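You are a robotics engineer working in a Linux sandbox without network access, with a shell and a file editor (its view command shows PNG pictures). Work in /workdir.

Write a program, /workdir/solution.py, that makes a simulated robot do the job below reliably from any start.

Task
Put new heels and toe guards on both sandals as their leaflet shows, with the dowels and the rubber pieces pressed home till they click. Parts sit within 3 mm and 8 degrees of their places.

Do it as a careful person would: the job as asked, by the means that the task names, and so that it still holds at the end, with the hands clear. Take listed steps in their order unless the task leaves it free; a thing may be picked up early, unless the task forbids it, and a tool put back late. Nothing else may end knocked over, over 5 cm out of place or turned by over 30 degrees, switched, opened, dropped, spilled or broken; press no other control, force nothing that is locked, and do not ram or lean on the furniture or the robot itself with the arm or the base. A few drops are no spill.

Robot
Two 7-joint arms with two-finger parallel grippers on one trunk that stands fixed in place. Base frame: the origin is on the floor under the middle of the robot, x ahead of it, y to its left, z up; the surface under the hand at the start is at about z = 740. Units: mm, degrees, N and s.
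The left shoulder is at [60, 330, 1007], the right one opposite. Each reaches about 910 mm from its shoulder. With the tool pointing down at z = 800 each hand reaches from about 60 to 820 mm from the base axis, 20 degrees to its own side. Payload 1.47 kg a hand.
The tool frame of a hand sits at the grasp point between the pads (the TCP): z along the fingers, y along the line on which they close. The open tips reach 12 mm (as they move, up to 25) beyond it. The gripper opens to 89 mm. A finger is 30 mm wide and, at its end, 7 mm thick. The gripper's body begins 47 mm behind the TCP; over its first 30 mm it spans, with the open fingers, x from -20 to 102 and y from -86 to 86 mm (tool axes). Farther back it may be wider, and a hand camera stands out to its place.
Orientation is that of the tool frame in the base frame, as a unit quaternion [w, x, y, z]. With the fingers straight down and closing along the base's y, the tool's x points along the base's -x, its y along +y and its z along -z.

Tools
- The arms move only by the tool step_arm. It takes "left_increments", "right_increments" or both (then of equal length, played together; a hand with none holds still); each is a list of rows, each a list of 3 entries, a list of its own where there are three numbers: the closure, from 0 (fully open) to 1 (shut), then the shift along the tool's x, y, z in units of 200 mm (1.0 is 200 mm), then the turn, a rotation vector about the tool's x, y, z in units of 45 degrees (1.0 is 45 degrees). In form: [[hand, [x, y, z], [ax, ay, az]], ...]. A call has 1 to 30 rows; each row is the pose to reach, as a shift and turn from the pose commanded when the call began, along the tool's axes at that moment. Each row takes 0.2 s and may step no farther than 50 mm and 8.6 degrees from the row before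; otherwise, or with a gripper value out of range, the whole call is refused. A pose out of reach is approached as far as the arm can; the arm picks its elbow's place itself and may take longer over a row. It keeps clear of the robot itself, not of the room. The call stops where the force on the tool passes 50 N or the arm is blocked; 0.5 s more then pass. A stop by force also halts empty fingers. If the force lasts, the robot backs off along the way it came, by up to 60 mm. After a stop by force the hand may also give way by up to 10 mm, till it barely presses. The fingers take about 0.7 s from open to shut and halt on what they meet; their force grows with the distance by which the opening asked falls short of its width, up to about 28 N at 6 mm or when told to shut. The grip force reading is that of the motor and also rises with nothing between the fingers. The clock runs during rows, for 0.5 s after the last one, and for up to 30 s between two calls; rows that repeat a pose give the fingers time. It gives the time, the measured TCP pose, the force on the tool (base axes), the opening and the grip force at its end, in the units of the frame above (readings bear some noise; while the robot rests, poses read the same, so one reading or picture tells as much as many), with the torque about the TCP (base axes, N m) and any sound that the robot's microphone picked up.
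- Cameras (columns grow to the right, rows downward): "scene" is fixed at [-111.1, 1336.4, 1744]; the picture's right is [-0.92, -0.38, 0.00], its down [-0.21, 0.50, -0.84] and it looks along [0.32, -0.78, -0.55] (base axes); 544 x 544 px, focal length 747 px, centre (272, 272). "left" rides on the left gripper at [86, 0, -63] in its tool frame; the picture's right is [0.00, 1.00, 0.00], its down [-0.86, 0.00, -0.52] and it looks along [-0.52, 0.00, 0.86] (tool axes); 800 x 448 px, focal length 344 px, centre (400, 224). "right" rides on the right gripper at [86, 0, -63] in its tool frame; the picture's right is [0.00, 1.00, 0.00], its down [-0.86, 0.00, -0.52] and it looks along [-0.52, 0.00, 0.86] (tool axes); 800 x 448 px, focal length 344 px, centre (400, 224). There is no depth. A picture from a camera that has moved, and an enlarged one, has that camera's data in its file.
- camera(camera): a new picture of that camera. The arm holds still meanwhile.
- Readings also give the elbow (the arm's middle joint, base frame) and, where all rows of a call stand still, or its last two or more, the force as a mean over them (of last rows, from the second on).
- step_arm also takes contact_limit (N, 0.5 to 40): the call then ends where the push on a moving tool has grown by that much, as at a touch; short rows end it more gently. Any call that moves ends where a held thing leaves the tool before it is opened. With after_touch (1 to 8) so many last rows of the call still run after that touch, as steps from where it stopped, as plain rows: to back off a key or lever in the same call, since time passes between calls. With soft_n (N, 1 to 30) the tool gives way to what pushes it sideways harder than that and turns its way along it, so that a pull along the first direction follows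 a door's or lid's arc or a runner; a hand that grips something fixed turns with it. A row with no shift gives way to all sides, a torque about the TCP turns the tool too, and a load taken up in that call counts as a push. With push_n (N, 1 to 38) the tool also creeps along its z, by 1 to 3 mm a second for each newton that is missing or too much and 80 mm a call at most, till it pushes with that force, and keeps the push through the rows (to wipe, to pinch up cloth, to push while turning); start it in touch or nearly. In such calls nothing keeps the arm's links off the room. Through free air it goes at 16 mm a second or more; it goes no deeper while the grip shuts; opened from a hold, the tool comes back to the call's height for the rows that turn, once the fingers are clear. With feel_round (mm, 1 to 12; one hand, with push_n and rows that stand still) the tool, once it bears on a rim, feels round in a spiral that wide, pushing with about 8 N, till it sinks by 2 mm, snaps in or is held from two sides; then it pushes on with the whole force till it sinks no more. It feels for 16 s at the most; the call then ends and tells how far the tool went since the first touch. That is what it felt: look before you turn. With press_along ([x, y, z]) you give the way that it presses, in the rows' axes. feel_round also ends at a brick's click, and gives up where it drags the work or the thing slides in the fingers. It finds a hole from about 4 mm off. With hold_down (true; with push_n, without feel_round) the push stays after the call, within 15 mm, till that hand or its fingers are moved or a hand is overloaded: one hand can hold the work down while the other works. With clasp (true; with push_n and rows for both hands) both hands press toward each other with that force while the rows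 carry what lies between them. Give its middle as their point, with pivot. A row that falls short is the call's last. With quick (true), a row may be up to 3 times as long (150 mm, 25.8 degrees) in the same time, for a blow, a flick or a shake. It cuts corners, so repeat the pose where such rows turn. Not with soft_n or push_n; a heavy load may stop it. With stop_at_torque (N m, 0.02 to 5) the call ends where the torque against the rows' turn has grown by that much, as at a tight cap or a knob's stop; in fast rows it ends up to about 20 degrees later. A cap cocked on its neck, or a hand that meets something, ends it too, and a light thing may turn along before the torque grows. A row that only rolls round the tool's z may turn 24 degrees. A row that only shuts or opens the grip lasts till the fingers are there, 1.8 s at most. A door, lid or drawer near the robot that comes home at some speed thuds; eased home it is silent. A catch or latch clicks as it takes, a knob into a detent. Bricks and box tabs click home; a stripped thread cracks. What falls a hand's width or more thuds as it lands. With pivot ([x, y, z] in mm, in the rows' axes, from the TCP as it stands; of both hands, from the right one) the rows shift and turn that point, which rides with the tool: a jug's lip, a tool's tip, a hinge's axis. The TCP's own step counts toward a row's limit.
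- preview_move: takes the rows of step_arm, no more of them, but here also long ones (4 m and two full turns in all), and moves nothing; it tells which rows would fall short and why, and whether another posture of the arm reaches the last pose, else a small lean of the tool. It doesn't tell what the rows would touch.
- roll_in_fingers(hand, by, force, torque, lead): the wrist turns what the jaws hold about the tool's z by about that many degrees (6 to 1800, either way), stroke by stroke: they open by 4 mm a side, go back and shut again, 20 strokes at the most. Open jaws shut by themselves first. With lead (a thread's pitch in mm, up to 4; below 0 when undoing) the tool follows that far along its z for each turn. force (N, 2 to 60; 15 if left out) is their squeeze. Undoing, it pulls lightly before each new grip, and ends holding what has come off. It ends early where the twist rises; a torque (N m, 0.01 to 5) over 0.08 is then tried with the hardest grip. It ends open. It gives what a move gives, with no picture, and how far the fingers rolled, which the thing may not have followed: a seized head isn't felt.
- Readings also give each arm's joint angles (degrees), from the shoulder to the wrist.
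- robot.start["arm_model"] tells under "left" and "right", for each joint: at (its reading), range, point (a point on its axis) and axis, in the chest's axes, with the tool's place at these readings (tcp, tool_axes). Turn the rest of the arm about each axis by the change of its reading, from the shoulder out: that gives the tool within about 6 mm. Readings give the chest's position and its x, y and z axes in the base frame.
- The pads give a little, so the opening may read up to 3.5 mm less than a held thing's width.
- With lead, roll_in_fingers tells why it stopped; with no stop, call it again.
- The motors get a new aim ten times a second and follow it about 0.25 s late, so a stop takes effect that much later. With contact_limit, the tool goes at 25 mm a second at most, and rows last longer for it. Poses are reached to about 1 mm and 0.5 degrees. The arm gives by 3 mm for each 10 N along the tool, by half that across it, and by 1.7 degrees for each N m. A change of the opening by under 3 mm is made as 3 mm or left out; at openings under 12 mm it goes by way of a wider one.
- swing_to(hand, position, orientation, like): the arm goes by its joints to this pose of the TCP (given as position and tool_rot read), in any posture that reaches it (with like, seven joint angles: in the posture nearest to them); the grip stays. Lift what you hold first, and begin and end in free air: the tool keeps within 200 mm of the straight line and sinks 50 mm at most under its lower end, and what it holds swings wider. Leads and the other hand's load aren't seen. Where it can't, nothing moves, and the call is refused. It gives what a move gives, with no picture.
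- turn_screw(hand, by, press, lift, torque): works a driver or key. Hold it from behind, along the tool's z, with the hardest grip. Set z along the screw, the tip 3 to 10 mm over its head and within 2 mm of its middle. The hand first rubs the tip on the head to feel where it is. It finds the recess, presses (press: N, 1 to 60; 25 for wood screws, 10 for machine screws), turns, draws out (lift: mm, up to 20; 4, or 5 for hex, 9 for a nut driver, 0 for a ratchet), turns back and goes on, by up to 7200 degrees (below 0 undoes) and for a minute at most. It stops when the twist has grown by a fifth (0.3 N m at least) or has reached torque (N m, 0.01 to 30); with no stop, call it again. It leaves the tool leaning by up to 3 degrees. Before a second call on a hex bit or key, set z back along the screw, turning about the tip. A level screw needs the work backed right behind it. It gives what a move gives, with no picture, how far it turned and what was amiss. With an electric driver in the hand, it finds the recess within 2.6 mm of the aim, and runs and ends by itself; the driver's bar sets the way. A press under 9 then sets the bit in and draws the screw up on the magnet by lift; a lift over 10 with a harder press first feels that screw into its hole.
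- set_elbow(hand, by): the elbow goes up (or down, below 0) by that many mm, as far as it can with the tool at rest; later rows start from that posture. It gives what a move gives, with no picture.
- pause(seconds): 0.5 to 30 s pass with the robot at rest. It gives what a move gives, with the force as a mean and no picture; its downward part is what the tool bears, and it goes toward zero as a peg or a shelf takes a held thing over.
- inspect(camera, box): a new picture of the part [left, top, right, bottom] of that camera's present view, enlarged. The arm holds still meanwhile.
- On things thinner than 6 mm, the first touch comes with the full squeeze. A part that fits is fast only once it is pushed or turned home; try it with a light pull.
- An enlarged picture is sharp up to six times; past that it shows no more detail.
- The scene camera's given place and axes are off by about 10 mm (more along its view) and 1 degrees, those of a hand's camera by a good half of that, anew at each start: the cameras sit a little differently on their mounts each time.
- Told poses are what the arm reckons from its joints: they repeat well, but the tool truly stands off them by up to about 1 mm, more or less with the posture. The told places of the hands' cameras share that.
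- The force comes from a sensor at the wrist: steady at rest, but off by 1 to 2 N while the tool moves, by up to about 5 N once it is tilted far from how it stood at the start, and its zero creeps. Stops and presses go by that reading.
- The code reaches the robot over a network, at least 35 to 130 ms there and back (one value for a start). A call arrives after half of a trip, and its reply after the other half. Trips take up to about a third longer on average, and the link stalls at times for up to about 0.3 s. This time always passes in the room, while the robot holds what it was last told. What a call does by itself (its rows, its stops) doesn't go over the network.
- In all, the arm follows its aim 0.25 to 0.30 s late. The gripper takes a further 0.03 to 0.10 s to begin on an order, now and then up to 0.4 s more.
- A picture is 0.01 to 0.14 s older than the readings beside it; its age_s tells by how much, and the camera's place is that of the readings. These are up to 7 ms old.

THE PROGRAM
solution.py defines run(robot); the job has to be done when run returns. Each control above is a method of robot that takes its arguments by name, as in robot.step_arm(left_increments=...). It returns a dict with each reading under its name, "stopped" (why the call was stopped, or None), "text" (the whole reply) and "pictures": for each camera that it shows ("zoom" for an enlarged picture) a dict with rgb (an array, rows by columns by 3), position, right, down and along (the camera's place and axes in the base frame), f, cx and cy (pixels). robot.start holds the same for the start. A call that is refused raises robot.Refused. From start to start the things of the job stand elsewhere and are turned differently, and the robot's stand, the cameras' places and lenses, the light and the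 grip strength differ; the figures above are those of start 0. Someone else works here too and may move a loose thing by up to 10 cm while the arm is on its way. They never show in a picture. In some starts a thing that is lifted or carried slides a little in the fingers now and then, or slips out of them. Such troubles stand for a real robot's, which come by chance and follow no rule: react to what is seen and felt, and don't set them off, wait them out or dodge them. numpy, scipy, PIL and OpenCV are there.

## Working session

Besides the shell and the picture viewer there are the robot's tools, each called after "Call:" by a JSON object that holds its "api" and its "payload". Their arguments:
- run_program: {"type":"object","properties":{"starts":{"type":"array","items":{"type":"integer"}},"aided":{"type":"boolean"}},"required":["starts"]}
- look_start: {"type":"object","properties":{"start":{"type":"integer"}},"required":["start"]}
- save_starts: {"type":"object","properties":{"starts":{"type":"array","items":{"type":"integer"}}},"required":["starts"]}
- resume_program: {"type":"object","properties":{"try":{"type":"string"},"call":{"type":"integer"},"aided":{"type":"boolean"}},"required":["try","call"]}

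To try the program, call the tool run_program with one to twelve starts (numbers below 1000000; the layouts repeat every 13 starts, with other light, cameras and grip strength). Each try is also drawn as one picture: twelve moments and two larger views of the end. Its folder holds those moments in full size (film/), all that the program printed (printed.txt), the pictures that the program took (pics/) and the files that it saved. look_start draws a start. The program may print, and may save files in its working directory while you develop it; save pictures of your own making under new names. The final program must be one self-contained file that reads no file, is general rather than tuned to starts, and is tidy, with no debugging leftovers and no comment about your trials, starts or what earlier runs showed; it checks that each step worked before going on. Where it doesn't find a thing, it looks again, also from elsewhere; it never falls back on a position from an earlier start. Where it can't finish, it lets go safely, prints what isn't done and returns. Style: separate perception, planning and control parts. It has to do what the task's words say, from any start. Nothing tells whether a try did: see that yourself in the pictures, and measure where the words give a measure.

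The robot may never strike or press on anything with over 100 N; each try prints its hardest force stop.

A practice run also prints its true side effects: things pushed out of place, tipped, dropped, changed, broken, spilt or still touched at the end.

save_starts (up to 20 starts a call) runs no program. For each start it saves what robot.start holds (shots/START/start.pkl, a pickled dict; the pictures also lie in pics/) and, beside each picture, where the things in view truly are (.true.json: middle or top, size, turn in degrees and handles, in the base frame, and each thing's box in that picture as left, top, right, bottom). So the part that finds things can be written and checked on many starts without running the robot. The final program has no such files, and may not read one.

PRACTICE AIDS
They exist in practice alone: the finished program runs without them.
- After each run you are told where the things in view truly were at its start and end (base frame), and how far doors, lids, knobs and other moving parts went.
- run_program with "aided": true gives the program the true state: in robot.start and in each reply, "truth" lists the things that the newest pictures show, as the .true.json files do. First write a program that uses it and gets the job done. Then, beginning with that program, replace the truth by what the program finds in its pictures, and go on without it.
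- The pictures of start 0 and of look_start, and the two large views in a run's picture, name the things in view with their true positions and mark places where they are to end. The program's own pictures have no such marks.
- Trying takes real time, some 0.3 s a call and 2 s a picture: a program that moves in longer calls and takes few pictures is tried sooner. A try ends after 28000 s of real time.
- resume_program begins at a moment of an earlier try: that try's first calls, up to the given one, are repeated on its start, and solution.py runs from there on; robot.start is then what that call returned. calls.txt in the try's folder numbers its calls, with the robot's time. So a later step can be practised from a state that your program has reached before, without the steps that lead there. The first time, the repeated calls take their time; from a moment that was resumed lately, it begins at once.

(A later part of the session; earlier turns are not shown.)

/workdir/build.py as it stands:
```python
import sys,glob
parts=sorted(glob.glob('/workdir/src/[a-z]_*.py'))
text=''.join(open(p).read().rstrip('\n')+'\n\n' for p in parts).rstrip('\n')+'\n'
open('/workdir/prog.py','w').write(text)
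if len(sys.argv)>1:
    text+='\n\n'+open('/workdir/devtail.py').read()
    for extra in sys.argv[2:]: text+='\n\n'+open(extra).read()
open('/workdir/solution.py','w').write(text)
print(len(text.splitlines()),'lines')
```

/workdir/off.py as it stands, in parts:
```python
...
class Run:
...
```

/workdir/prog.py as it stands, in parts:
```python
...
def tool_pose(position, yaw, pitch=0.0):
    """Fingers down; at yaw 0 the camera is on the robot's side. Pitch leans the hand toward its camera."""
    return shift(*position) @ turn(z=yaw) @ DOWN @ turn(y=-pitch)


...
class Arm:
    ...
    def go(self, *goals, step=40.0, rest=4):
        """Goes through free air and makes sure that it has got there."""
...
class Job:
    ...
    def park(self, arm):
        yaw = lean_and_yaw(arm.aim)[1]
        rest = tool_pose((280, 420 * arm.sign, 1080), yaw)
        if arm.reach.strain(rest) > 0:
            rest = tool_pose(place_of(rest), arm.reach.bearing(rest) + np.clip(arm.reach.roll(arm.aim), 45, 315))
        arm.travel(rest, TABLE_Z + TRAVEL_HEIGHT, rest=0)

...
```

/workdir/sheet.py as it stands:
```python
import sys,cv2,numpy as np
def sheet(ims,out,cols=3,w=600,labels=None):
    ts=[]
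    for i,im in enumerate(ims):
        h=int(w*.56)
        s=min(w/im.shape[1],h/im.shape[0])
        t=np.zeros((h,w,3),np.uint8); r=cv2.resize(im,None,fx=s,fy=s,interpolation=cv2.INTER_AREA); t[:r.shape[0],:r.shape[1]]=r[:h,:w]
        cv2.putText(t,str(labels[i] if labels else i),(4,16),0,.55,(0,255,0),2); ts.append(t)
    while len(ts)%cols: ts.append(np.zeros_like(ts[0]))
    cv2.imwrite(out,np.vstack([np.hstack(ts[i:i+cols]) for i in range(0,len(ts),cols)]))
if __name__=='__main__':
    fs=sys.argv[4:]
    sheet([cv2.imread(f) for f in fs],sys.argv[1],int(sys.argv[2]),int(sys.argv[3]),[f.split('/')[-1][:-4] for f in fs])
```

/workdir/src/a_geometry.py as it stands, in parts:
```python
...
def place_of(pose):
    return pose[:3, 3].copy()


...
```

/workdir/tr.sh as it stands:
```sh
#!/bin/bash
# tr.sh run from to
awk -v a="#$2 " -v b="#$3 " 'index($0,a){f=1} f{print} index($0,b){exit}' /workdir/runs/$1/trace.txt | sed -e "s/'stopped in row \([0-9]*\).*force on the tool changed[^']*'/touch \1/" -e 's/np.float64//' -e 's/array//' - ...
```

Call:
{"api": "run_program", "payload": {"starts": [1,2,3,4,5,6], "aided": true}}

```text
start 1: the program ran to its end; ended at 527 s after 305 calls; force stops 0; side effects: none; picture: runs/015_start1/film.png
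truly, at the start (base frame, mm): heel lift middle [409.0, 157.0, 744.0], turned -111.0 degrees; heel block middle [502.0, 147.0, 755.0], turned -82.0 degrees; heel lift middle [414.0, 245.0, 744.0], turned 16.0 degrees; heel block middle [649.0, 150.0, 755.0], turned 63.0 degrees; dowel middle [379.0, 59.0, 773.0], turned -104.0 degrees; dowel middle [368.0, 15.0, 773.0], turned -104.0 degrees; heel tip middle [541.0, -199.0, 745.0], turned -105.0 degrees; toe guard middle [427.0, -142.0, 745.0], turned -93.0 degrees; dowel middle [357.0, -28.0, 773.0], turned -104.0 degrees; dowel middle [346.0, -72.0, 773.0], turned -104.0 degrees; heel tip middle [662.0, -207.0, 745.0], turned 156.0 degrees; toe guard middle [462.0, -232.0, 745.0], turned 86.0 degrees; dowel block middle [362.0, -7.0, 751.0], turned -104.0 degrees; battery pack middle [400.0, 350.0, 751.0], turned -90.0 degrees; phone middle [510.0, 350.0, 779.0], turned -90.0 degrees; foam cover middle [580.0, 315.0, 766.0], turned -90.0 degrees
truly, at the end (base frame, mm): heel lift middle [478.0, 50.0, 819.0], turned -90.0 degrees; heel block middle [479.0, 50.0, 838.0], turned -90.0 degrees; heel lift middle [478.0, -69.0, 819.0], turned -90.0 degrees; heel block middle [478.0, -69.0, 838.0], turned -90.0 degrees; heel tip middle [479.0, 50.0, 859.0], turned -89.0 degrees; toe guard middle [659.0, 50.0, 858.0], turned -90.0 degrees; heel tip middle [479.0, -70.0, 859.0], turned -88.0 degrees; toe guard middle [659.0, -70.0, 858.0], turned -90.0 degrees; battery pack middle [400.0, 350.0, 751.0], turned -90.0 degrees; microphone middle [580.0, 395.0, 786.0], turned -90.0 degrees; ring light base middle [540.0, 550.0, 756.0], turned -90.0 degrees; foam cover middle [580.0, 315.0, 766.0], turned -90.0 degrees
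calls 305 real 448

start 2: the program ran to its end; ended at 576 s after 327 calls; force stops 0; side effects: none; picture: runs/015_start2/film.png
truly, at the start (base frame, mm): heel lift middle [379.0, 217.0, 744.0], turned 148.0 degrees; heel block middle [592.0, 195.0, 755.0], turned 135.0 degrees; heel lift middle [433.0, 131.0, 744.0], turned -78.0 degrees; heel block middle [682.0, 188.0, 755.0], turned -150.0 degrees; dowel middle [339.0, 90.0, 773.0], turned -88.0 degrees; dowel middle [340.0, 45.0, 773.0], turned -88.0 degrees; heel tip middle [694.0, -233.0, 745.0], turned -1.0 degrees; toe guard middle [525.0, -217.0, 745.0], turned 176.0 degrees; dowel middle [342.0, 0.0, 773.0], turned -88.0 degrees; dowel middle [343.0, -45.0, 773.0], turned -88.0 degrees; heel tip middle [449.0, -179.0, 745.0], turned 147.0 degrees; toe guard middle [598.0, -209.0, 745.0], turned -123.0 degrees; dowel block middle [341.0, 22.0, 751.0], turned -88.0 degrees; battery pack middle [400.0, 350.0, 751.0], turned -90.0 degrees; phone middle [510.0, 350.0, 779.0], turned -90.0 degrees; foam cover middle [580.0, 315.0, 766.0], turned -90.0 degrees
truly, at the end (base frame, mm): heel lift middle [478.0, -71.0, 819.0], turned -90.0 degrees; heel block middle [479.0, 50.0, 838.0], turned -89.0 degrees; heel lift middle [478.0, 49.0, 819.0], turned -89.0 degrees; heel block middle [478.0, -70.0, 838.0], turned -90.0 degrees; dowel middle [480.0, -81.0, 831.0], turned -90.0 degrees; dowel middle [480.0, -59.0, 831.0], turned -90.0 degrees; heel tip middle [479.0, -70.0, 859.0], turned -88.0 degrees; toe guard middle [659.0, -70.0, 858.0], turned -90.0 degrees; heel tip middle [479.0, 50.0, 859.0], turned -90.0 degrees; toe guard middle [660.0, 50.0, 858.0], turned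 -90.0 degrees; ring light base middle [540.0, 550.0, 756.0], turned -90.0 degrees
heel block 60.0 the fingers shut to 0.0 mm, not to 55.1
calls 327 real 478

start 3: the program ran to its end; ended at 551 s after 336 calls; force stops 0; side effects: none; picture: runs/015_start3/film.png
truly, at the start (base frame, mm): heel lift middle [255.0, 199.0, 744.0], turned -8.0 degrees; heel block middle [482.0, 148.0, 755.0], turned 5.0 degrees; heel lift middle [379.0, 177.0, 744.0], turned -39.0 degrees; heel block middle [563.0, 202.0, 755.0], turned -173.0 degrees; dowel middle [318.0, 78.0, 773.0], turned -91.0 degrees; dowel middle [317.0, 33.0, 773.0], turned -91.0 degrees; heel tip middle [405.0, -239.0, 745.0], turned -154.0 degrees; toe guard middle [236.0, -128.0, 745.0], turned -98.0 degrees; dowel middle [316.0, -12.0, 773.0], turned -91.0 degrees; dowel middle [315.0, -57.0, 773.0], turned -91.0 degrees; heel tip middle [587.0, -197.0, 745.0], turned 40.0 degrees; toe guard middle [497.0, -188.0, 745.0], turned -83.0 degrees; dowel block middle [316.0, 10.0, 751.0], turned -91.0 degrees; phone middle [410.0, 350.0, 779.0], turned -90.0 degrees; foam cover middle [480.0, 315.0, 766.0], turned -90.0 degrees; sandal leaflet middle [719.0, 67.0, 873.0], turned -89.0 degrees
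truly, at the end (base frame, mm): heel lift middle [379.0, -70.0, 819.0], turned -91.0 degrees; heel block middle [379.0, -70.0, 838.0], turned -90.0 degrees; heel lift middle [378.0, 50.0, 819.0], turned -89.0 degrees; heel block middle [379.0, 50.0, 838.0], turned -90.0 degrees; dowel middle [380.0, -81.0, 831.0], turned -120.0 degrees; dowel middle [380.0, -59.0, 831.0], turned -165.0 degrees; heel tip middle [379.0, 50.0, 859.0], turned -91.0 degrees; toe guard middle [559.0, -70.0, 858.0], turned -90.0 degrees; dowel middle [380.0, 39.0, 831.0], turned -89.0 degrees; dowel middle [380.0, 61.0, 831.0], turned -135.0 degrees; heel tip middle [379.0, -70.0, 859.0], turned -88.0 degrees; phone middle [410.0, 350.0, 779.0], turned -90.0 degrees; battery pack middle [300.0, 350.0, 751.0], turned -90.0 degrees; microphone middle [480.0, 395.0, 786.0], turned -90.0 degrees; foam cover middle [480.0, 315.0, 766.0], turned -90.0 degrees; ring light parts board middle [480.0, 350.0, 752.0], turned -90.0 degrees
calls 336 real 497

start 4: the program ran to its end; ended at 523 s after 278 calls; force stops 0; side effects: sd tip0 is still touched; picture: runs/015_start4/film.png
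truly, at the start (base frame, mm): heel lift middle [293.0, 190.0, 744.0], turned -168.0 degrees; heel block middle [314.0, 276.0, 755.0], turned -95.0 degrees; heel lift middle [392.0, 253.0, 744.0], turned -90.0 degrees; heel block middle [493.0, 219.0, 755.0], turned -14.0 degrees; dowel middle [294.0, 97.0, 773.0], turned -86.0 degrees; dowel middle [298.0, 52.0, 773.0], turned -86.0 degrees; heel tip middle [381.0, -164.0, 745.0], turned 6.0 degrees; toe guard middle [276.0, -119.0, 745.0], turned -1.0 degrees; dowel middle [301.0, 7.0, 773.0], turned -86.0 degrees; dowel middle [305.0, -38.0, 773.0], turned -86.0 degrees; heel tip middle [469.0, -132.0, 745.0], turned 152.0 degrees; toe guard middle [378.0, -94.0, 745.0], turned 44.0 degrees; dowel block middle [299.0, 29.0, 751.0], turned -86.0 degrees; foam cover middle [480.0, 365.0, 766.0], turned -90.0 degrees; phone middle [410.0, 400.0, 779.0], turned -90.0 degrees; upper pole middle [550.0, 355.0, 781.0], turned -90.0 degrees
truly, at the end (base frame, mm): heel lift middle [380.0, 100.0, 827.0], turned -88.0 degrees; heel block middle [382.0, 102.0, 846.0], turned -84.0 degrees; heel lift middle [378.0, -19.0, 819.0], turned -90.0 degrees; heel block middle [379.0, -20.0, 838.0], turned -90.0 degrees; dowel middle [294.0, 97.0, 773.0], turned -85.0 degrees; dowel middle [298.0, 52.0, 773.0], turned -85.0 degrees; heel tip middle [379.0, 99.0, 885.0], turned -90.0 degrees; toe guard middle [276.0, -119.0, 745.0], turned -1.0 degrees; dowel middle [363.0, 108.0, 820.0], turned -153.0 degrees; dowel middle [381.0, 112.0, 831.0], turned -90.0 degrees; heel tip middle [469.0, -132.0, 745.0], turned 152.0 degrees; toe guard middle [378.0, -94.0, 745.0], turned 44.0 degrees; dowel block middle [300.0, 29.0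, 751.0], turned -85.0 degrees; foam cover middle [480.0, 365.0, 766.0], turned -90.0 degrees; phone middle [410.0, 400.0, 779.0], turned -90.0 degrees; sandal leaflet middle [706.0, 98.0, 873.0], turned -91.0 degrees
dowel 49.0 the dowel is not in its place
dowel 49.0 the dowel is no longer where it was
dowel 49.0 the dowel is no longer where it was
dowel 49.0 the dowel is no longer where it was
gave up
dowel -49.0 the dowel is no longer where it was
dowel -49.0 the dowel is no longer where it was
dowel -49.0 the dowel is no longer where it was
dowel -49.0 the dowel is no longer where it was
gave up
dowel -71.0 the dowel is no longer where it was
dowel -71.0 the dowel is no longer where it was
dowel -71.0 the dowel is no longer where it was
dowel -71.0 the dowel is no longer where it was
gave up
heel tip 60.0 the heel tip does not go on
Traceback (most recent call last):
  File "solution.py", line 1449, in run
    (globals().get("experiment") or _run)(_Rec(robot))
    ~~~~~~~~~~~~~~~~~~~~~~~~~~~~~~~~~~~~~^^^^^^^^^^^^^
  File "solution.py", line 1401, in run
    job.fit(kind, y)
    ~~~~~~~^^^^^^^^^
  File "solution.py", line 1372, in fit
    clicked = self.set_on(plan.arm, placed_at(inverse(site) @ plan.target, (0, 0, 0)), y)
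  File "solution.py", line 1329, in set_on
    tool = self.enter(arm, spin, y) @ spin @ inverse(arm.load.pose)
           ~~~~~~~~~~^^^^^^^^^^^^^^
  File "solution.py", line 1324, in enter
    raise Trouble("the %s does not go on" % kind.name)
<run_path>.Trouble: the heel tip does not go on
calls 278 real 464

start 5: the program ran to its end; ended at 415 s after 248 calls; force stops 0; side effects: sd toe0 is still touched; picture: runs/015_start5/film.png
truly, at the start (base frame, mm): heel lift middle [274.0, 200.0, 744.0], turned 146.0 degrees; heel block middle [434.0, 188.0, 755.0], turned -91.0 degrees; heel lift middle [359.0, 160.0, 744.0], turned -89.0 degrees; heel block middle [573.0, 168.0, 755.0], turned -13.0 degrees; dowel middle [240.0, 63.0, 773.0], turned -94.0 degrees; dowel middle [237.0, 18.0, 773.0], turned -94.0 degrees; heel tip middle [403.0, -169.0, 745.0], turned -63.0 degrees; toe guard middle [251.0, -148.0, 745.0], turned 101.0 degrees; dowel middle [234.0, -27.0, 773.0], turned -94.0 degrees; dowel middle [231.0, -72.0, 773.0], turned -94.0 degrees; heel tip middle [566.0, -180.0, 745.0], turned -26.0 degrees; toe guard middle [323.0, -146.0, 745.0], turned -2.0 degrees; phone middle [410.0, 350.0, 779.0], turned -90.0 degrees; dowel block middle [235.0, -5.0, 751.0], turned -94.0 degrees; foam cover middle [480.0, 315.0, 766.0], turned -90.0 degrees; battery pack middle [300.0, 350.0, 751.0], turned -90.0 degrees
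truly, at the end (base frame, mm): heel lift middle [378.0, 50.0, 819.0], turned -90.0 degrees; heel block middle [379.0, 49.0, 838.0], turned -90.0 degrees; heel lift middle [378.0, -70.0, 819.0], turned -90.0 degrees; heel block middle [378.0, -69.0, 838.0], turned -90.0 degrees; dowel middle [380.0, -81.0, 831.0], turned -90.0 degrees; dowel middle [380.0, -59.0, 831.0], turned -90.0 degrees; heel tip middle [379.0, 50.0, 859.0], turned -91.0 degrees; toe guard middle [531.0, 71.0, 917.0], turned -72.0 degrees; dowel middle [380.0, 39.0, 831.0], turned -90.0 degrees; dowel middle [380.0, 61.0, 831.0], turned -90.0 degrees; heel tip middle [379.0, -70.0, 859.0], turned -90.0 degrees; toe guard middle [323.0, -146.0, 745.0], turned -2.0 degrees; sandal leaflet middle [730.0, 53.0, 873.0], turned -92.0 degrees; upper pole middle [550.0, 305.0, 781.0], turned -90.0 degrees; foam cover middle [480.0, 315.0, 766.0], turned -90.0 degrees; phone middle [410.0, 350.0, 779.0], turned -90.0 degrees
toe guard 60.0 the right hand does not get to [560.  96. 911.]
Traceback (most recent call last):
  File "solution.py", line 1449, in run
    (globals().get("experiment") or _run)(_Rec(robot))
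    ~~~~~~~~~~~~~~~~~~~~~~~~~~~~~~~~~~~~~^^^^^^^^^^^^^
  File "solution.py", line 1401, in run
    job.fit(kind, y)
    ~~~~~~~^^^^^^^^^
  File "solution.py", line 1372, in fit
    clicked = self.set_on(plan.arm, placed_at(inverse(site) @ plan.target, (0, 0, 0)), y)
  File "solution.py", line 1329, in set_on
    tool = self.enter(arm, spin, y) @ spin @ inverse(arm.load.pose)
           ~~~~~~~~~~^^^^^^^^^^^^^^
  File "solution.py", line 1304, in enter
    arm.travel(stance, min(over, stance[2, 3] + 60.0))
    ~~~~~~~~~~^^^^^^^^^^^^^^^^^^^^^^^^^^^^^^^^^^^^^^^^
  File "solution.py", line 1052, in travel
    self.go(over, over, onto, onto, goal, rest=rest)
    ~~~~~~~^^^^^^^^^^^^^^^^^^^^^^^^^^^^^^^^^^^^^^^^^
  File "solution.py", line 1046, in go
    raise Trouble("the %s hand does not get to %s" % (self.side, np.round(place_of(goals[-1]))))
<run_path>.Trouble: the right hand does not get to [560.  96. 911.]
calls 248 real 342

start 6: the program ran to its end; ended at 641 s after 304 calls; force stops 0; side effects: sd tip1 is still touched; picture: runs/015_start6/film.png
truly, at the start (base frame, mm): heel lift middle [311.0, 53.0, 744.0], turned 71.0 degrees; heel block middle [421.0, 50.0, 755.0], turned -122.0 degrees; heel lift middle [302.0, 151.0, 744.0], turned -147.0 degrees; heel block middle [509.0, 54.0, 755.0], turned -85.0 degrees; dowel middle [281.0, -21.0, 773.0], turned -78.0 degrees; dowel middle [291.0, -65.0, 773.0], turned -78.0 degrees; heel tip middle [431.0, -300.0, 745.0], turned -149.0 degrees; toe guard middle [290.0, -293.0, 745.0], turned -155.0 degrees; dowel middle [300.0, -109.0, 773.0], turned -78.0 degrees; dowel middle [310.0, -153.0, 773.0], turned -78.0 degrees; heel tip middle [529.0, -291.0, 745.0], turned -140.0 degrees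; toe guard middle [358.0, -264.0, 745.0], turned -91.0 degrees; dowel block middle [296.0, -87.0, 751.0], turned -78.0 degrees; phone middle [410.0, 250.0, 779.0], turned -90.0 degrees; foam cover middle [480.0, 215.0, 766.0], turned -90.0 degrees; upper pole middle [550.0, 205.0, 781.0], turned -90.0 degrees
truly, at the end (base frame, mm): heel lift middle [372.0, -49.0, 819.0], turned 89.0 degrees; heel block middle [376.0, -50.0, 846.0], turned -89.0 degrees; heel lift middle [380.0, -49.0, 827.0], turned -90.0 degrees; heel block middle [376.0, -171.0, 830.0], turned -102.0 degrees; dowel middle [281.0, -21.0, 773.0], turned -78.0 degrees; dowel middle [291.0, -65.0, 773.0], turned -78.0 degrees; heel tip middle [431.0, -300.0, 745.0], turned -149.0 degrees; toe guard middle [290.0, -293.0, 745.0], turned -155.0 degrees; dowel middle [300.0, -109.0, 773.0], turned -78.0 degrees; dowel middle [358.0, 0.0, 755.0], turned -20.0 degrees; heel tip middle [377.0, -54.0, 882.0], turned -92.0 degrees; toe guard middle [358.0, -264.0, 745.0], turned -91.0 degrees; dowel block middle [296.0, -87.0, 751.0], turned -78.0 degrees; foam cover middle [480.0, 215.0, 766.0], turned -90.0 degrees; sandal leaflet middle [700.0, -45.0, 873.0], turned -89.0 degrees; phone middle [410.0, 250.0, 779.0], turned -90.0 degrees
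dowel 71.0 the dowel is not in its place
dowel 71.0 the dowel is no longer where it was
dowel 71.0 the dowel is no longer where it was
dowel 71.0 the dowel is no longer where it was
gave up
dowel 49.0 the dowel is no longer where it was
dowel 49.0 the dowel is no longer where it was
dowel 49.0 the dowel is no longer where it was
dowel 49.0 the dowel is no longer where it was
gave up
dowel -49.0 the dowel is no longer where it was
dowel -49.0 the dowel is no longer where it was
dowel -49.0 the dowel is no longer where it was
dowel -49.0 the dowel is no longer where it was
gave up
dowel -71.0 the dowel is no longer where it was
dowel -71.0 the dowel is no longer where it was
dowel -71.0 the dowel is no longer where it was
dowel -71.0 the dowel is no longer where it was
gave up
heel lift 60.0 it left the fingers
heel lift 60.0 the heel lift is not in its place
heel lift -60.0 no heel lift is to be had
heel lift -60.0 no heel lift is to be had
heel lift -60.0 no heel lift is to be had
heel lift -60.0 no heel lift is to be had
gave up
heel tip 60.0 the heel tip does not go on
Traceback (most recent call last):
  File "solution.py", line 1449, in run
    (globals().get("experiment") or _run)(_Rec(robot))
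    ~~~~~~~~~~~~~~~~~~~~~~~~~~~~~~~~~~~~~^^^^^^^^^^^^^
  File "solution.py", line 1401, in run
    job.fit(kind, y)
    ~~~~~~~^^^^^^^^^
  File "solution.py", line 1372, in fit
    clicked = self.set_on(plan.arm, placed_at(inverse(site) @ plan.target, (0, 0, 0)), y)
  File "solution.py", line 1329, in set_on
    tool = self.enter(arm, spin, y) @ spin @ inverse(arm.load.pose)
           ~~~~~~~~~~^^^^^^^^^^^^^^
  File "solution.py", line 1324, in enter
    raise Trouble("the %s does not go on" % kind.name)
<run_path>.Trouble: the heel tip does not go on
calls 304 real 576
```

```bash
cd /workdir && cat > nt.sh <<'E'
#!/bin/bash
grep -v '^   #' /workdir/runs/$1/trace.txt | grep -E "$2" | sed -e 's/np.float64//' -e 's/array//' -e 's/\(\.[0-9][0-9]\)[0-9]*/\1/g' -e 's/, / /g' | cut -c1-${3:-150}
E
chmod +x nt.sh; for s in 4 6; do echo == $s; awk '/DOWELS/{f=1} f' runs/015_start$s/trace.txt | grep -v '^   #' | head -26| sed -e 's/np.float64//' -e 's/array//' -e 's/\(\.[0-9][0-9]\)[0-9]*/\1/g' -e 's/, / /g' | cut -c1-150; done; ./tr.sh 015_start5 243 248
```

```text
== 4
DOWELS [0.85 0.81 0.69 0.67]
CHECKPOINT 33
PLAN dowel 71.0 left [304.55 -38.27 745.55 0.0 0.0 94.12] (([0. 0. 0.]) (89.86)) 0.0 False
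SIGHT dowel [305.1 -38.76 745.26 -1.11 0.63 94.13] 0.8
INHAND [0.5 -0.44 -0.73 -0.35 0.48 -0.0] 0.77 [1.98 -0.47 -3.0 -0.36 2.41 0.0] 0.85
HELD [0.5 -0.44 -0.73 -0.35 0.48 -0.0] 0.77 TARGET [0.03 0.41 0.0 0.0 0.0 -0.0] 0.87
GOAL [380.49 106.08 866.29 -127.16 127.27 0.92] entry z 878.29
END True -1.59 11.1
INSPECT dowel [-0.18 0.26 -0.18 1.49 0.47 0.01] 0.85 [0.27 -1.19 55.8]
CHECKPOINT 56
PLAN dowel 49.0 left [301.31 6.61 745.55 0.0 0.0 94.12] (([0. 0. 0.]) (89.86)) 0.0 False
SIGHT dowel [301.6 6.2 745.28 -0.89 0.54 94.12] 0.77
INHAND [0.63 -0.25 -0.77 -0.22 0.26 -0.0] 0.76 [2.32 -0.32 -3.44 -0.3 2.58 0.0] 0.88
HELD [2.32 -0.32 -3.44 -0.3 2.58 0.0] 0.88 TARGET [-0.17 -0.01 0.0 0.0 0.0 -0.0] 0.9
GOAL [380.17 79.7 869.09 -125.98 126.26 3.17] entry z 881.09
END False -3.99 15.9
INSPECT dowel [-0.08 -0.32 -0.16 -5.48 -1.3 -0.0] 0.33 [-1.35 5.03 55.57]
TROUBLE the dowel is not in its place
STOCK dowel block [([299.9 29.2 94.4] 0.85)] 0
DOWELS [0.51 0.64 0.76 0.68]
PLAN dowel 49.0 left [305.17 -38.05 745.55 0.0 0.0 94.44] (([0. 0. 0.]) (89.86)) 0.0 False
SIGHT dowel [305.15 -38.46 745.44 1.81 1.13 94.42] 0.32
TROUBLE the dowel is no longer where it was
STOCK dowel block [([300.1 29.2 94.4] 0.85)] 0
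DOWELS [0.51 0.59 0.68 0.68]
PLAN dowel 49.0 left [305.28 -38.13 745.55 0.0 0.0 94.41] (([0. 0. 0.]) (89.86)) 0.0 False
== 6
DOWELS [0.83 0.79 0.72 0.74]
CHECKPOINT 33
PLAN dowel 71.0 left [309.33 -153.28 744.84 0.0 0.0 102.16] (([0. 0. 0.]) (90.07)) 0.0 False
SIGHT dowel [309.33 -153.67 744.52 -0.4 0.72 102.16] 0.79
INHAND [0.27 0.12 -0.54 -0.39 -0.17 -0.0] 0.77 [2.07 0.64 -3.44 -0.81 1.68 0.0] 0.85
HELD [2.07 0.64 -3.44 -0.81 1.68 0.0] 0.85 TARGET [-0.08 0.04 0.0 0.0 0.0 0.0] 0.84
GOAL [380.04 -47.0 868.42 -126.57 126.6 2.62] entry z 880.42
END False -7.42 15.4
INSPECT dowel [-0.53 -0.46 -0.24 -4.8 3.79 -0.01] 0.32 [3.17 4.23 55.44]
TROUBLE the dowel is not in its place
STOCK dowel block [([295.2 -87.3 102.2] 0.87)] 0
DOWELS [0.61 0.72 0.74 0.75]
PLAN dowel 71.0 left [309.49 -153.31 744.84 0.0 0.0 102.23] (([0. 0. 0.]) (90.07)) 0.0 False
SIGHT dowel [309.3 -153.54 744.86 2.9 0.72 102.24] 0.35
TROUBLE the dowel is no longer where it was
STOCK dowel block [([295.0 -87.2 102.2] 0.87)] 0
DOWELS [0.58 0.78 0.73 0.77]
PLAN dowel 71.0 left [309.34 -153.18 744.84 0.0 0.0 102.25] (([0. 0. 0.]) (90.07)) 0.0 False
SIGHT dowel [309.15 -153.35 744.86 2.85 0.9 102.26] 0.37
TROUBLE the dowel is no longer where it was
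STOCK dowel block [([295.1 -87.2 102.3] 0.85)] 0
DOWELS [0.61 0.75 0.75 0.75]
PLAN dowel 71.0 left [309.4 -153.2 744.84 0.0 0.0 102.27] (([0. 0. 0.]) (90.07)) 0.0 False
SIGHT dowel [309.27 -153.37 744.84 2.77 1.27 102.29] 0.36
TROUBLE the dowel is no longer where it was
STOCK dowel block [([294.7 -87.3 102.3] 0.85)] 0
#243 r 1 405.1 [249.2, -148.0, 767.2] F [0.1, 0.1, -0.3] w 31.6 j7 -3.2 
#244 r 3 406.3 [249.5, -147.8, 792.7] F [-0.3, 0.1, -0.6] w 31.6 j7 -3.4 
#245 r 22 411.3 [452.5, 11.4, 940.1] F [-0.6, 0.1, 0.0] w 31.6 j7 97.0 
#246 r 15 413.4 [529.6, 71.8, 939.3] F [-0.2, 0.7, -0.6] w 31.6 j7 142.8 
#247 r 7 414.2 [529.8, 70.9, 939.3] F [0.2, 0.2, -0.5] w 31.6 j7 143.2 
#248 r 7 415.0 [530.8, 71.5, 938.1] F [-0.2, 0.0, -0.5] w 31.6 j7 143.2 
```

```bash
cd /workdir && python3 - <<'E'
from off import *
r=Run('015_start5')
for c in r.log['calls'][-5:-1]:
    print(c[0],[l for l in c[3]['text'].split('\n') if not l.startswith(('left_w','left_g','left_t','chest','clock','truth','right_w','right_g'))])
import pickle
s=pickle.load(open('shots/5/start.pkl','rb'))
print(s['arm_model']['right']['range'])
E
./tr.sh 015_start6 41 62 | sed -e 's/ j7 [-0-9.]*//'; ./nt.sh 015_start5 "PLAN toe"
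```

```text
244 ['left_position: [281.0, 420.6, 1080.2]', 'left_joint angles: [-16.5, -47.2, -3.4, 136.3, -2.6, 90.8, -19.0]', 'left_elbow: [-112.8, 281.8, 1245.0]', 'right_position: [249.5, -147.8, 792.7]', 'right_tool_rot: [0.0, 0.634, 0.773, 0.0]', 'right_joint angles: [115.0, -86.6, -81.6, 162.7, -81.1, 89.3, -3.4]', 'right_elbow: [229.9, -572.9, 1032.0]', "right joints allow a turn about the tool's z of: [180.0, -170.0]"]
245 ['left_position: [281.0, 420.6, 1080.2]', 'left_joint angles: [-16.5, -47.2, -3.4, 136.3, -2.6, 90.8, -19.0]', 'left_elbow: [-112.8, 281.8, 1245.0]', 'right_position: [452.5, 11.4, 940.1]', 'right_tool_rot: [0.0, 0.978, -0.208, 0.0]', 'right_joint angles: [154.3, -46.1, -93.0, 104.7, -47.4, 77.7, 97.0]', 'right_elbow: [274.9, -375.1, 1208.1]', "right joints allow a turn about the tool's z of: [100.0, -280.0]"]
246 ['left_position: [281.1, 420.6, 1080.2]', 'left_joint angles: [-16.5, -47.2, -3.4, 136.3, -2.6, 90.8, -19.0]', 'left_elbow: [-112.8, 281.8, 1245.0]', 'right_position: [529.6, 71.8, 939.3]', 'right_tool_rot: [0.001, 0.811, -0.584, 0.0]', 'right_joint angles: [175.6, -65.3, -91.9, 75.2, -65.7, 94.6, 142.8]', 'right_elbow: [330.0, -297.8, 1128.0]', 'right hand out of reach, approached as far as the arm can: row 7 (row 7: joint 1 at its end (1 is at the shoulder); short by 9.0 mm and 4.0 degrees)', "right joints allow a turn about the tool's z of: [30.0, -320.0]"]
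247 ['left_position: [281.0, 420.7, 1080.2]', 'left_joint angles: [-16.5, -47.2, -3.4, 136.3, -2.6, 90.8, -19.0]', 'left_elbow: [-112.8, 281.8, 1245.0]', 'right_position: [529.8, 70.9, 939.3]', 'right_tool_rot: [0.001, 0.81, -0.587, -0.001]', 'right_joint angles: [175.3, -65.3, -91.8, 75.4, -65.5, 94.4, 143.2]', 'right_elbow: [330.0, -300.0, 1128.1]', 'right hand out of reach, approached as far as the arm can: row 1 (row 1: joint 1 at its end (1 is at the shoulder); short by 15.0 mm and 6.0 degrees)', "right joints allow a turn about the tool's z of: [30.0, -320.0]"]
[[-175.0, 175.0], [-116.0, 118.0], [-175.0, 175.0], [-3.0, 181.0], [-175.0, 175.0], [-95.0, 178.0], [-175.0, 175.0]]
#41 camera
INHAND [0.27, 0.12, -0.54, -0.39, -0.17, -0.0] 0.77 [2.07, 0.64, -3.44, -0.81, 1.68, 0.0] 0.85
HELD [2.07, 0.64, -3.44, -0.81, 1.68, 0.0] 0.85 TARGET [-0.08, 0.04, 0.0, 0.0, 0.0, 0.0] 0.84
#42 l 8 102.9 [379.7, -46.9, 892.6] F [0.0, 0.2, 0.0] w 9.6 
GOAL [380.04, -47.0, 868.42, -126.57, 126.6, 2.62] entry z 880.42
#43 l 7 104.9 [380.0, -47.3, 877.1] F [0.1, 0.1, 0.4] w 9.6 [touch 7]
#44 l 1 105.7 [379.5, -47.0, 877.1] F [0.3, -0.8, 1.7] w 9.6 
#45 l 1 106.5 [380.2, -46.8, 877.0] F [-0.2, 1.2, 6.4] w 9.6 
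#46 l 1 107.3 [380.2, -47.0, 877.0] F [-1.6, 1.1, 8.5] w 9.6 
#47 l 1 108.1 [380.2, -47.0, 877.0] F [-2.1, 0.9, 11.4] w 9.6 
#48 l 1 108.9 [380.1, -47.6, 876.9] F [-1.8, 1.7, 14.1] w 9.6 
#49 l 1 109.7 [380.1, -48.4, 876.6] F [-2.4, 0.4, 16.5] w 9.6 
#50 l 1 110.5 [379.9, -48.3, 875.6] F [-1.1, 0.2, 17.8] w 9.6 
#51 l 1 111.5 [379.9, -46.8, 873.8] F [-1.0, -0.2, 17.5] w 9.6 
#52 l 1 112.3 [379.9, -46.2, 872.1] F [-1.0, 0.6, 18.7] w 9.6 
#53 l 1 113.1 [380.2, -47.0, 870.1] F [-0.5, 1.3, 19.4] w 9.6 
#54 l 1 113.9 [380.0, -46.7, 869.2] F [-1.3, 0.7, 20.0] w 9.6 
#55 l 1 114.7 [379.8, -46.9, 867.6] F [-0.2, 0.8, 20.6] w 9.6 
#56 l 1 115.5 [380.1, -43.7, 861.0] F [0.4, 3.8, 15.4] w 9.6 
END False -7.42 15.4
#57 l 4 116.9 [380.4, -46.1, 861.2] F [1.3, 0.8, 2.4] w 9.6 
#58 l 1 117.9 [379.9, -46.6, 861.2] F [0.6, -0.1, 0.1] w 19.6 ['heard: thud']
#59 l 5 119.5 [379.6, -46.3, 916.8] F [0.1, -0.4, 0.2] w 19.6 
#60 camera
INSPECT dowel [-0.53, -0.46, -0.24, -4.8, 3.79, -0.01] 0.32 [3.17, 4.23, 55.44]
TROUBLE the dowel is not in its place
#61 l 4 121.0 [379.3, -46.5, 957.4] F [0.2, -0.2, -0.1] w 19.6 
#62 l 21 126.5 [310.8, -110.4, 921.7] F [-0.9, 0.1, 1.1] w 88.8 
PLAN toe guard 60.0 right [255.98 -145.79 740.03 -0.0 -0.0 -168.68] (([0. 0. 0.]) (89.92)) 0.5 False
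```

```bash
cd /workdir && python3 - <<'E'
from off import *
import matplotlib
E
python3 - <<'E'
import sys; sys.path.insert(0,'/workdir')
from off import *
for s in range(1,7):
    r=Run(f'015_start{s}')
    for h in ('left','right'):
        J=np.array([c[3][h+'_joint angles'] for c in r.log['calls'] if h+'_joint angles' in c[3]]); E=np.array([c[3][h+'_elbow'] for c in r.log['calls'] if h+'_joint angles' in c[3]])
        print(s,h[0],J.min(0).round().astype(int),J.max(0).round().astype(int),'elbow z',E[:,2].min())
r=Run('015_start5'); last=None
for c in r.log['calls']:
    if c[1]=='step_arm' and 'right_increments' in c[2]:
        J=np.array(c[3]['right_joint angles'])
        if last is None or abs(J-last)[:6].max()>25: print(c[0],np.array(c[3]['right_position']).round(),J.round()); last=J
E
```

```text
1 l [  16  -60  -66   61  -25   23 -157] [107  47  -3 152  34 100 117] elbow z 1173.0
1 r [  26  -97 -164   54  -93   35 -160] [175  51 -18 136  46 129 143] elbow z 973.9
2 l [  24  -57 -163   72  -29   23 -157] [128  56  -8 156  54  98 128] elbow z 1143.9
2 r [  34  -97 -105   54  -98   36 -156] [176  35  -6 133  17 125 168] elbow z 976.1
3 l [   3  -56  -26  101  -34   16 -149] [ 71  27  28 176  21  98 137] elbow z 1207.8
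3 r [  59  -90 -161   64  -89   44 -155] [164  66 -32 163  77 114 176] elbow z 1008.9
4 l [  -8  -62  -44  110  -39   20 -156] [ 78  17  39 171  21 102 135] elbow z 1186.9
4 r [  27  -57  -27   95  -32   24 -149] [ 60  22  20 151   9  99 143] elbow z 1203.9
5 l [ -17  -54  -23  101  -33   21 -149] [ 57  33  61 173  20  96 160] elbow z 1217.9
5 r [  61  -87 -112   75  -87   46 -156] [176  18 -32 163  17 116 167] elbow z 1029.0
6 l [   7  -51 -163   32  -32   24 -140] [161  76  36 158  66 119 144] elbow z 1086.9
6 r [  39  -63  -69  120  -41   35 -162] [ 92  26 -14 153  28 103 137] elbow z 1180.0
2 [348. -11. 932.] [  86.  -13.  -32.  137.  -26.   48. -110.]
4 [410. -50. 932.] [  82.   11.  -51.  112.   17.   74. -156.]
10 [328.  30. 925.] [ 96. -10. -34. 137. -40.  46.  89.]
12 [429.  11. 934.] [ 87.  18. -46. 105.   6.  69. 129.]
16 [ 280. -420. 1080.] [ 62. -75. -34. 132. -37. 116. 124.]
197 [ 402. -168.  834.] [111. -44. -84. 142. -54.  59. 128.]
203 [376.  96. 907.] [ 175.  -34. -111.  106.  -35.   66.  167.]
219 [ 564. -180.  835.] [ 135.  -53. -104.  110.  -57.   68.   79.]
225 [377. -25. 910.] [132. -22. -84. 128. -26.  57. 154.]
238 [ 280. -130.  940.] [118. -72. -56. 147. -52.  92.  34.]
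242 [ 249. -148.  767.] [115. -86. -88. 163. -87.  87.  -3.]
245 [452.  11. 940.] [154. -46. -93. 105. -47.  78.  97.]
246 [530.  72. 939.] [176. -65. -92.  75. -66.  95. 143.]Traceback (most recent call last):
  File "<stdin>", line 2, in <module>
ModuleNotFoundError: No module named 'matplotlib'
```

```bash
cd /workdir && mkdir -p ex && cat > ex/e1.py <<'E'
def experiment(robot):
    job = Job(robot); a = job.right
    J = lambda tag: print(tag, np.round(place_of(a.pose)).astype(int).tolist(), np.round(a.readings["right_joint angles"]).astype(int).tolist(), np.round(a.readings["right_elbow"]).astype(int).tolist(), a.readings["clock"])
    def up():
        r = robot.set_elbow(hand="right", by=300); a.readings.update(r); J("  up"); print("    ", [l[:150] for l in r["text"].split("\n") if not l.startswith(("left", "right", "chest", "clock", "truth"))])
    job.park(job.left); J("start"); up()
    job.park(a); J("park"); up()
    for p, yaw in (((402,-168,940), 90), ((376,96,940), 90), ((564,-180,940), 90), ((250,-148,940), 190), ((250,-148,850), 190), ((250,-148,940), 190), ((560,96,940), 90)):
        a.go(tool_pose(p, yaw), rest=0); J("go")
        if abs(a.readings["right_joint angles"][2]) > 20: up()
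    a.go(tool_pose((400,-168,1000), 90), rest=0); J("go")
    for like in ([100,-30,-80,130,-40,60,120],[25,-20,0,130,0,60,120]):
        r = robot.swing_to(hand="right", position=a.readings["right_position"], orientation=a.readings["right_tool_rot"], like=like); a.readings.update(r); J("swing")
        print("    ", [l[:200] for l in r["text"].split("\n") if not l.startswith(("left", "right", "chest", "clock", "truth"))])
E
python3 build.py dev ex/e1.py
```

```text
1497 lines
```

Call:
{"api": "run_program", "payload": {"starts": [5], "aided": true}}

```text
start 5: the program ran to its end; ended at 40 s after 17 calls; force stops 0; side effects: none; picture: runs/016_start5/film.png
truly, at the start (base frame, mm): heel lift middle [274.0, 200.0, 744.0], turned 146.0 degrees; heel block middle [434.0, 188.0, 755.0], turned -91.0 degrees; heel lift middle [359.0, 160.0, 744.0], turned -89.0 degrees; heel block middle [573.0, 168.0, 755.0], turned -13.0 degrees; dowel middle [240.0, 63.0, 773.0], turned -94.0 degrees; dowel middle [237.0, 18.0, 773.0], turned -94.0 degrees; heel tip middle [403.0, -169.0, 745.0], turned -63.0 degrees; toe guard middle [251.0, -148.0, 745.0], turned 101.0 degrees; dowel middle [234.0, -27.0, 773.0], turned -94.0 degrees; dowel middle [231.0, -72.0, 773.0], turned -94.0 degrees; heel tip middle [566.0, -180.0, 745.0], turned -26.0 degrees; toe guard middle [323.0, -146.0, 745.0], turned -2.0 degrees; phone middle [410.0, 350.0, 779.0], turned -90.0 degrees; dowel block middle [235.0, -5.0, 751.0], turned -94.0 degrees; foam cover middle [480.0, 315.0, 766.0], turned -90.0 degrees; battery pack middle [300.0, 350.0, 751.0], turned -90.0 degrees
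truly, at the end (base frame, mm): heel lift middle [274.0, 200.0, 744.0], turned 146.0 degrees; heel block middle [434.0, 188.0, 755.0], turned -91.0 degrees; heel lift middle [359.0, 160.0, 744.0], turned -89.0 degrees; heel block middle [573.0, 168.0, 755.0], turned -13.0 degrees; dowel middle [240.0, 63.0, 773.0], turned -94.0 degrees; dowel middle [237.0, 18.0, 773.0], turned -94.0 degrees; heel tip middle [403.0, -169.0, 745.0], turned -63.0 degrees; toe guard middle [251.0, -148.0, 745.0], turned 101.0 degrees; dowel middle [234.0, -27.0, 773.0], turned -94.0 degrees; dowel middle [231.0, -72.0, 773.0], turned -94.0 degrees; heel tip middle [566.0, -180.0, 745.0], turned -26.0 degrees; toe guard middle [323.0, -146.0, 745.0], turned -2.0 degrees; phone middle [410.0, 350.0, 779.0], turned -90.0 degrees; battery pack middle [300.0, 350.0, 751.0], turned -90.0 degrees; dowel block middle [235.0, -5.0, 751.0], turned -94.0 degrees; microphone middle [480.0, 395.0, 786.0], turned -90.0 degrees
start [425, -181, 1040] [82, -27, -49, 121, -20, 78, -140] [84, -438, 1283] 3.2
  up [425, -181, 1040] [57, -19, -30, 122, -10, 75, -149] [52, -389, 1299] 4.4
     []
park [280, -420, 1081] [22, -55, -24, 135, -20, 97, -108] [-127, -430, 1215] 7.6
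  up [280, -420, 1081] [-3, -48, -11, 136, -9, 92, -124] [-125, -332, 1240] 8.8
     []
go [402, -168, 940] [-53, -46, 66, 134, 43, 74, 80] [-21, -144, 1225] 15.6
  up [402, -168, 940] [-3, -18, 27, 138, 9, 59, 108] [18, -304, 1301] 17.2
     []
go [376, 96, 939] [14, 17, 44, 105, -13, 63, 153] [171, -264, 1275] 19.2
  up [376, 96, 940] [41, 13, 14, 105, -3, 62, 146] [141, -244, 1280] 20.5
     []
go [564, -180, 940] [17, 12, -1, 106, 0, 62, 106] [168, -297, 1282] 22.9
go [249, -148, 940] [41, -42, 2, 157, 2, 65, 32] [-60, -431, 1260] 26.3
go [249, -148, 850] [41, -32, 4, 167, 3, 45, 32] [-27, -400, 1283] 27.7
go [250, -148, 941] [41, -42, 2, 157, 2, 65, 32] [-59, -432, 1260] 28.8
go [560, 96, 939] [38, 40, 4, 64, -3, 76, 132] [239, -186, 1196] 32.4
go [401, -167, 1001] [27, -19, -1, 131, 0, 68, 116] [19, -352, 1301] 35.3
swing [400, -167, 1001] [86, -32, -50, 129, -25, 74, 138] [91, -461, 1273] 38.0
     []
swing [400, -167, 1001] [23, -19, 2, 131, 1, 68, 115] [17, -346, 1301] 40.0
     []
calls 17 real 38
```

```bash
cd /workdir && for s in 1 2 3 4 5 6; do echo == $s; grep -E "^(PLAN|INHAND|BLOCKED|END|TROUBLE|PRESS)" runs/015_start$s/trace.txt | awk '/^PLAN/{k=$2 " " $3; next} /^INHAND/{printf "\n%s %s",k,$0; next} /^END/{printf " |%s %s %s",$2,$3,$4; next} /^BLOCKED/{printf " BLOCKED %s",$2; next} /^PRESS/{printf " PRESS"; next}' | sed -e 's/INHAND \[[^]]*\]//' -e 's/, / /g' -e 's/heel //' | cut -c1-110; echo; done
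```

```text
== 1

dowel 71.0  0.78 [3.88 -0.11 -7.0 -0.1 5.83 0.01] 0.8 |True -0.96 12.3
dowel 49.0  0.79 [0.36 -0.15 -1.33 0.69 1.04 0.02] 0.79 |True -0.84 10.1
dowel -49.0  0.78 [-0.09 0.22 0.01 0.97 0.08 0.0] 0.78 |True -0.4 13.0
dowel -71.0  0.83 [-0.16 -0.1 -0.72 0.3 0.56 -0.0] 0.82 |True -0.15 11.4
lift  0.87 [-0.03 0.26 0.06 -0.11 -0.21 0.02] 0.87 |False 0.35 10.1
lift  0.81 [0.02 0.43 -0.23 -0.09 0.02 -0.41] 0.82 |False 0.29 9.5
block  0.89 [0.05 0.21 0.29 0.01 0.1 -0.08] 0.89 |False 0.29 10.3
block  0.93 [0.88 0.12 0.56 -0.06 -0.01 -0.02] 0.93 |False 0.34 8.8
tip  0.68 [0.52 3.28 -2.86 1.79 0.15 0.44] 0.8 |True -1.13 21.0
tip  0.53 [-0.09 3.89 -3.64 5.49 1.37 1.11] 0.65 |True -0.83 21.5
toe guard  0.71 [0.76 1.94 -1.35 2.22 -0.81 -0.34] 0.84 |True -1.81 16.0
toe guard  0.79 [-0.04 2.54 -1.49 0.48 0.17 -0.06] 0.8 |True -0.32 20.6

== 2

dowel 71.0  0.8 [1.29 0.04 -2.1 0.25 1.07 -0.0] 0.82 |True -0.6 11.8
dowel 49.0  0.78 [0.57 0.01 -0.72 0.58 0.32 0.0] 0.79 |True -0.67 9.7
dowel -49.0  0.78 [2.42 -0.34 -4.49 -0.3 3.49 0.0] 0.73 |True -0.65 12.4
dowel -71.0  0.74 [-5.11 0.12 6.0 0.76 11.78 -0.08] 0.77 |True -0.58 11.8
lift  0.86 [-0.84 -0.03 -0.12 0.02 0.06 -0.18] 0.86 |False -0.18 10.6
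lift  0.88 [0.84 -0.02 -0.07 -0.15 0.12 -0.03] 0.88 |False 0.04 9.3
block  0.92 [-0.06 0.13 -0.11 -0.14 -0.05 -0.17] 0.92 |False 0.01 11.8
block  0.89 [-0.42 0.35 0.05 -0.0 -0.1 -0.18] 0.89 |False -0.06 9.3
tip  0.67 [0.24 3.13 -2.47 1.3 0.16 0.61] 0.78 |True -1.03 21.5
tip  0.57 [-0.46 -1.05 0.2 16.02 2.32 0.61] 0.74 |True -2.49 20.1
toe guard  0.8 [0.52 -1.93 -3.1 -3.89 -2.44 0.89] 0.88 |True -3.22 15.9
toe guard  0.86 [0.1 -2.38 -1.69 -1.06 -0.45 0.44] 0.86 |True -1.01 20.6

== 3

dowel 71.0  0.7 [0.92 0.84 -2.25 -1.47 0.53 -0.0] 0.85 |True -4.89 15.3
dowel 49.0  0.83 [16.52 0.05 -6.36 1.39 -8.12 0.12] 0.63 BLOCKED 10.11
dowel 49.0  0.84 [1.03 -0.06 -1.28 -0.09 0.72 -0.01] 0.86 BLOCKED 9.49
dowel 49.0  0.83 [0.71 -0.05 -0.77 -0.01 0.3 -0.01] 0.83 BLOCKED 9.93
dowel 49.0  0.86 [1.37 0.14 -0.48 0.18 -1.03 -0.01] 0.86 |True -4.16 13.3
dowel -49.0  0.78 [0.79 0.35 -1.57 -1.68 0.24 0.0] 0.8 |True -1.29 11.1
dowel -71.0  0.78 [-4.85 -3.13 6.21 -11.67 21.49 -0.18] 0.81 |True -0.97 11.9
lift  0.86 [0.33 0.38 0.11 0.01 0.07 0.02] 0.87 |False 0.04 10.6
lift  0.81 [-0.28 -0.11 0.35 -0.25 0.02 0.01] 0.82 |False 0.46 10.0
block  0.91 [-0.11 0.35 0.24 0.28 0.07 -0.17] 0.91 |False 0.13 11.3
block  0.89 [0.21 1.15 0.25 -0.08 0.02 -0.47] 0.89 |False 0.25 9.9
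tip  0.85 [-0.37 -0.22 -0.34 -0.77 -0.25 -0.05] 0.83 |True 0.2 19.3
tip  0.76 [0.82 -2.96 -2.56 -2.47 1.0 -1.0] 0.83 |True -0.82 22.6
toe guard  0.8 [-0.28 2.19 -1.68 1.23 -0.34 -0.15] 0.84 |True -0.38 20.7
toe guard  0.81 [-0.86 -1.81 -2.17 -1.49 -0.16 0.24] 0.86 |True -0.7 21.2

== 4

dowel 71.0  0.77 [1.98 -0.47 -3.0 -0.36 2.41 0.0] 0.85 |True -1.59 11.1
dowel 49.0  0.76 [2.32 -0.32 -3.44 -0.3 2.58 0.0] 0.88 |False -3.99 15.9
lift  0.85 [-0.16 -0.08 0.17 0.04 -0.08 -0.21] 0.85 |False 9.45 11.2
lift  0.8 [0.35 -0.23 0.04 -0.1 0.34 0.07] 0.8 |False 0.34 9.5
block  0.88 [0.59 0.25 -0.09 0.04 -0.06 -0.02] 0.88 |False 9.31 12.0
block  0.85 [-0.53 0.11 -1.93 0.53 0.03 -0.4] 0.86 |False 0.14 10.8
tip  0.69 [3.36 -0.91 -2.76 0.51 -2.87 0.66] 0.81 BLOCKED 8.32
tip  0.84 [-1.43 -0.36 1.38 -0.69 1.58 -0.9] 0.85 BLOCKED 9.4
tip  0.87 [-0.35 0.02 0.24 -0.08 1.08 -0.0] 0.87 BLOCKED 9.56
tip  0.84 [-0.42 0.03 0.15 -0.16 2.79 -0.16] 0.87 BLOCKED 9.59
tip  0.86 [-0.41 0.06 0.36 -0.5 2.22 -0.33] 0.87 BLOCKED 9.9
tip  0.86 [-0.33 -0.01 0.15 -0.17 1.57 0.06] 0.86 BLOCKED 10.27

== 5

dowel 71.0  0.83 [2.38 -0.38 -2.74 -0.18 1.56 0.0] 0.88 |True -1.45 13.4
dowel 49.0  0.83 [2.2 -0.08 -2.84 -0.13 1.56 -0.0] 0.89 |True -1.08 10.0
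dowel -49.0  0.77 [1.74 0.1 -3.73 -0.27 2.82 0.01] 0.75 |True -0.94 10.5
dowel -71.0  0.76 [-6.8 -0.37 7.49 -0.32 28.61 0.06] 0.82 |True -0.82 13.3
lift  0.86 [-0.3 0.33 0.01 0.16 0.31 -0.22] 0.86 |False 0.02 9.3
lift  0.86 [-0.49 0.15 -0.03 0.04 0.21 -0.01] 0.86 |False 0.17 10.7
block  0.9 [0.75 0.3 -0.04 0.0 0.14 -0.36] 0.9 |False 0.07 8.2
block  0.49 [-0.65 -1.02 -3.25 0.02 -0.47 -0.06] 0.89 |False 0.08 8.0
tip  0.82 [-0.44 1.46 -0.96 0.27 0.25 -0.55] 0.83 |True -0.24 23.4
tip  0.61 [-0.33 -0.36 0.32 -0.56 -0.78 -0.77] 0.61 |True 0.28 21.6

== 6

dowel 71.0  0.77 [2.07 0.64 -3.44 -0.81 1.68 0.0] 0.85 |False -7.42 15.4
lift  0.37 [-2.36 -0.5 8.74 -0.96 1.59 -1.29] 0.55 |False 7.28 9.4
lift  0.85 [-0.02 -0.54 0.09 0.05 -0.15 -0.0] 0.85 |False 8.09 8.0
block  0.35 [-0.8 -0.46 -5.43 -0.02 -0.8 0.25] 0.89 |False 7.55 11.4
block  0.88 [-0.5 -0.29 0.15 0.26 -0.09 -0.15] 0.88 |False -3.67 -0.8
tip  0.7 [0.76 2.88 -1.94 1.84 -0.02 0.92] 0.76 BLOCKED 6.97
tip  0.73 [0.33 1.49 -1.3 1.06 0.41 1.13] 0.75 BLOCKED 6.26
tip  0.75 [0.09 0.55 -0.47 0.37 0.29 0.43] 0.76 BLOCKED 5.93
tip  0.75 [0.01 0.13 -0.14 0.27 0.01 -0.09] 0.76 BLOCKED 6.03
tip  0.76 [-0.0 0.02 0.04 -0.15 -0.11 0.0] 0.77 BLOCKED 5.96
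tip  0.76 [0.02 0.1 -0.12 0.26 0.13 0.09] 0.76 BLOCKED 5.96
```

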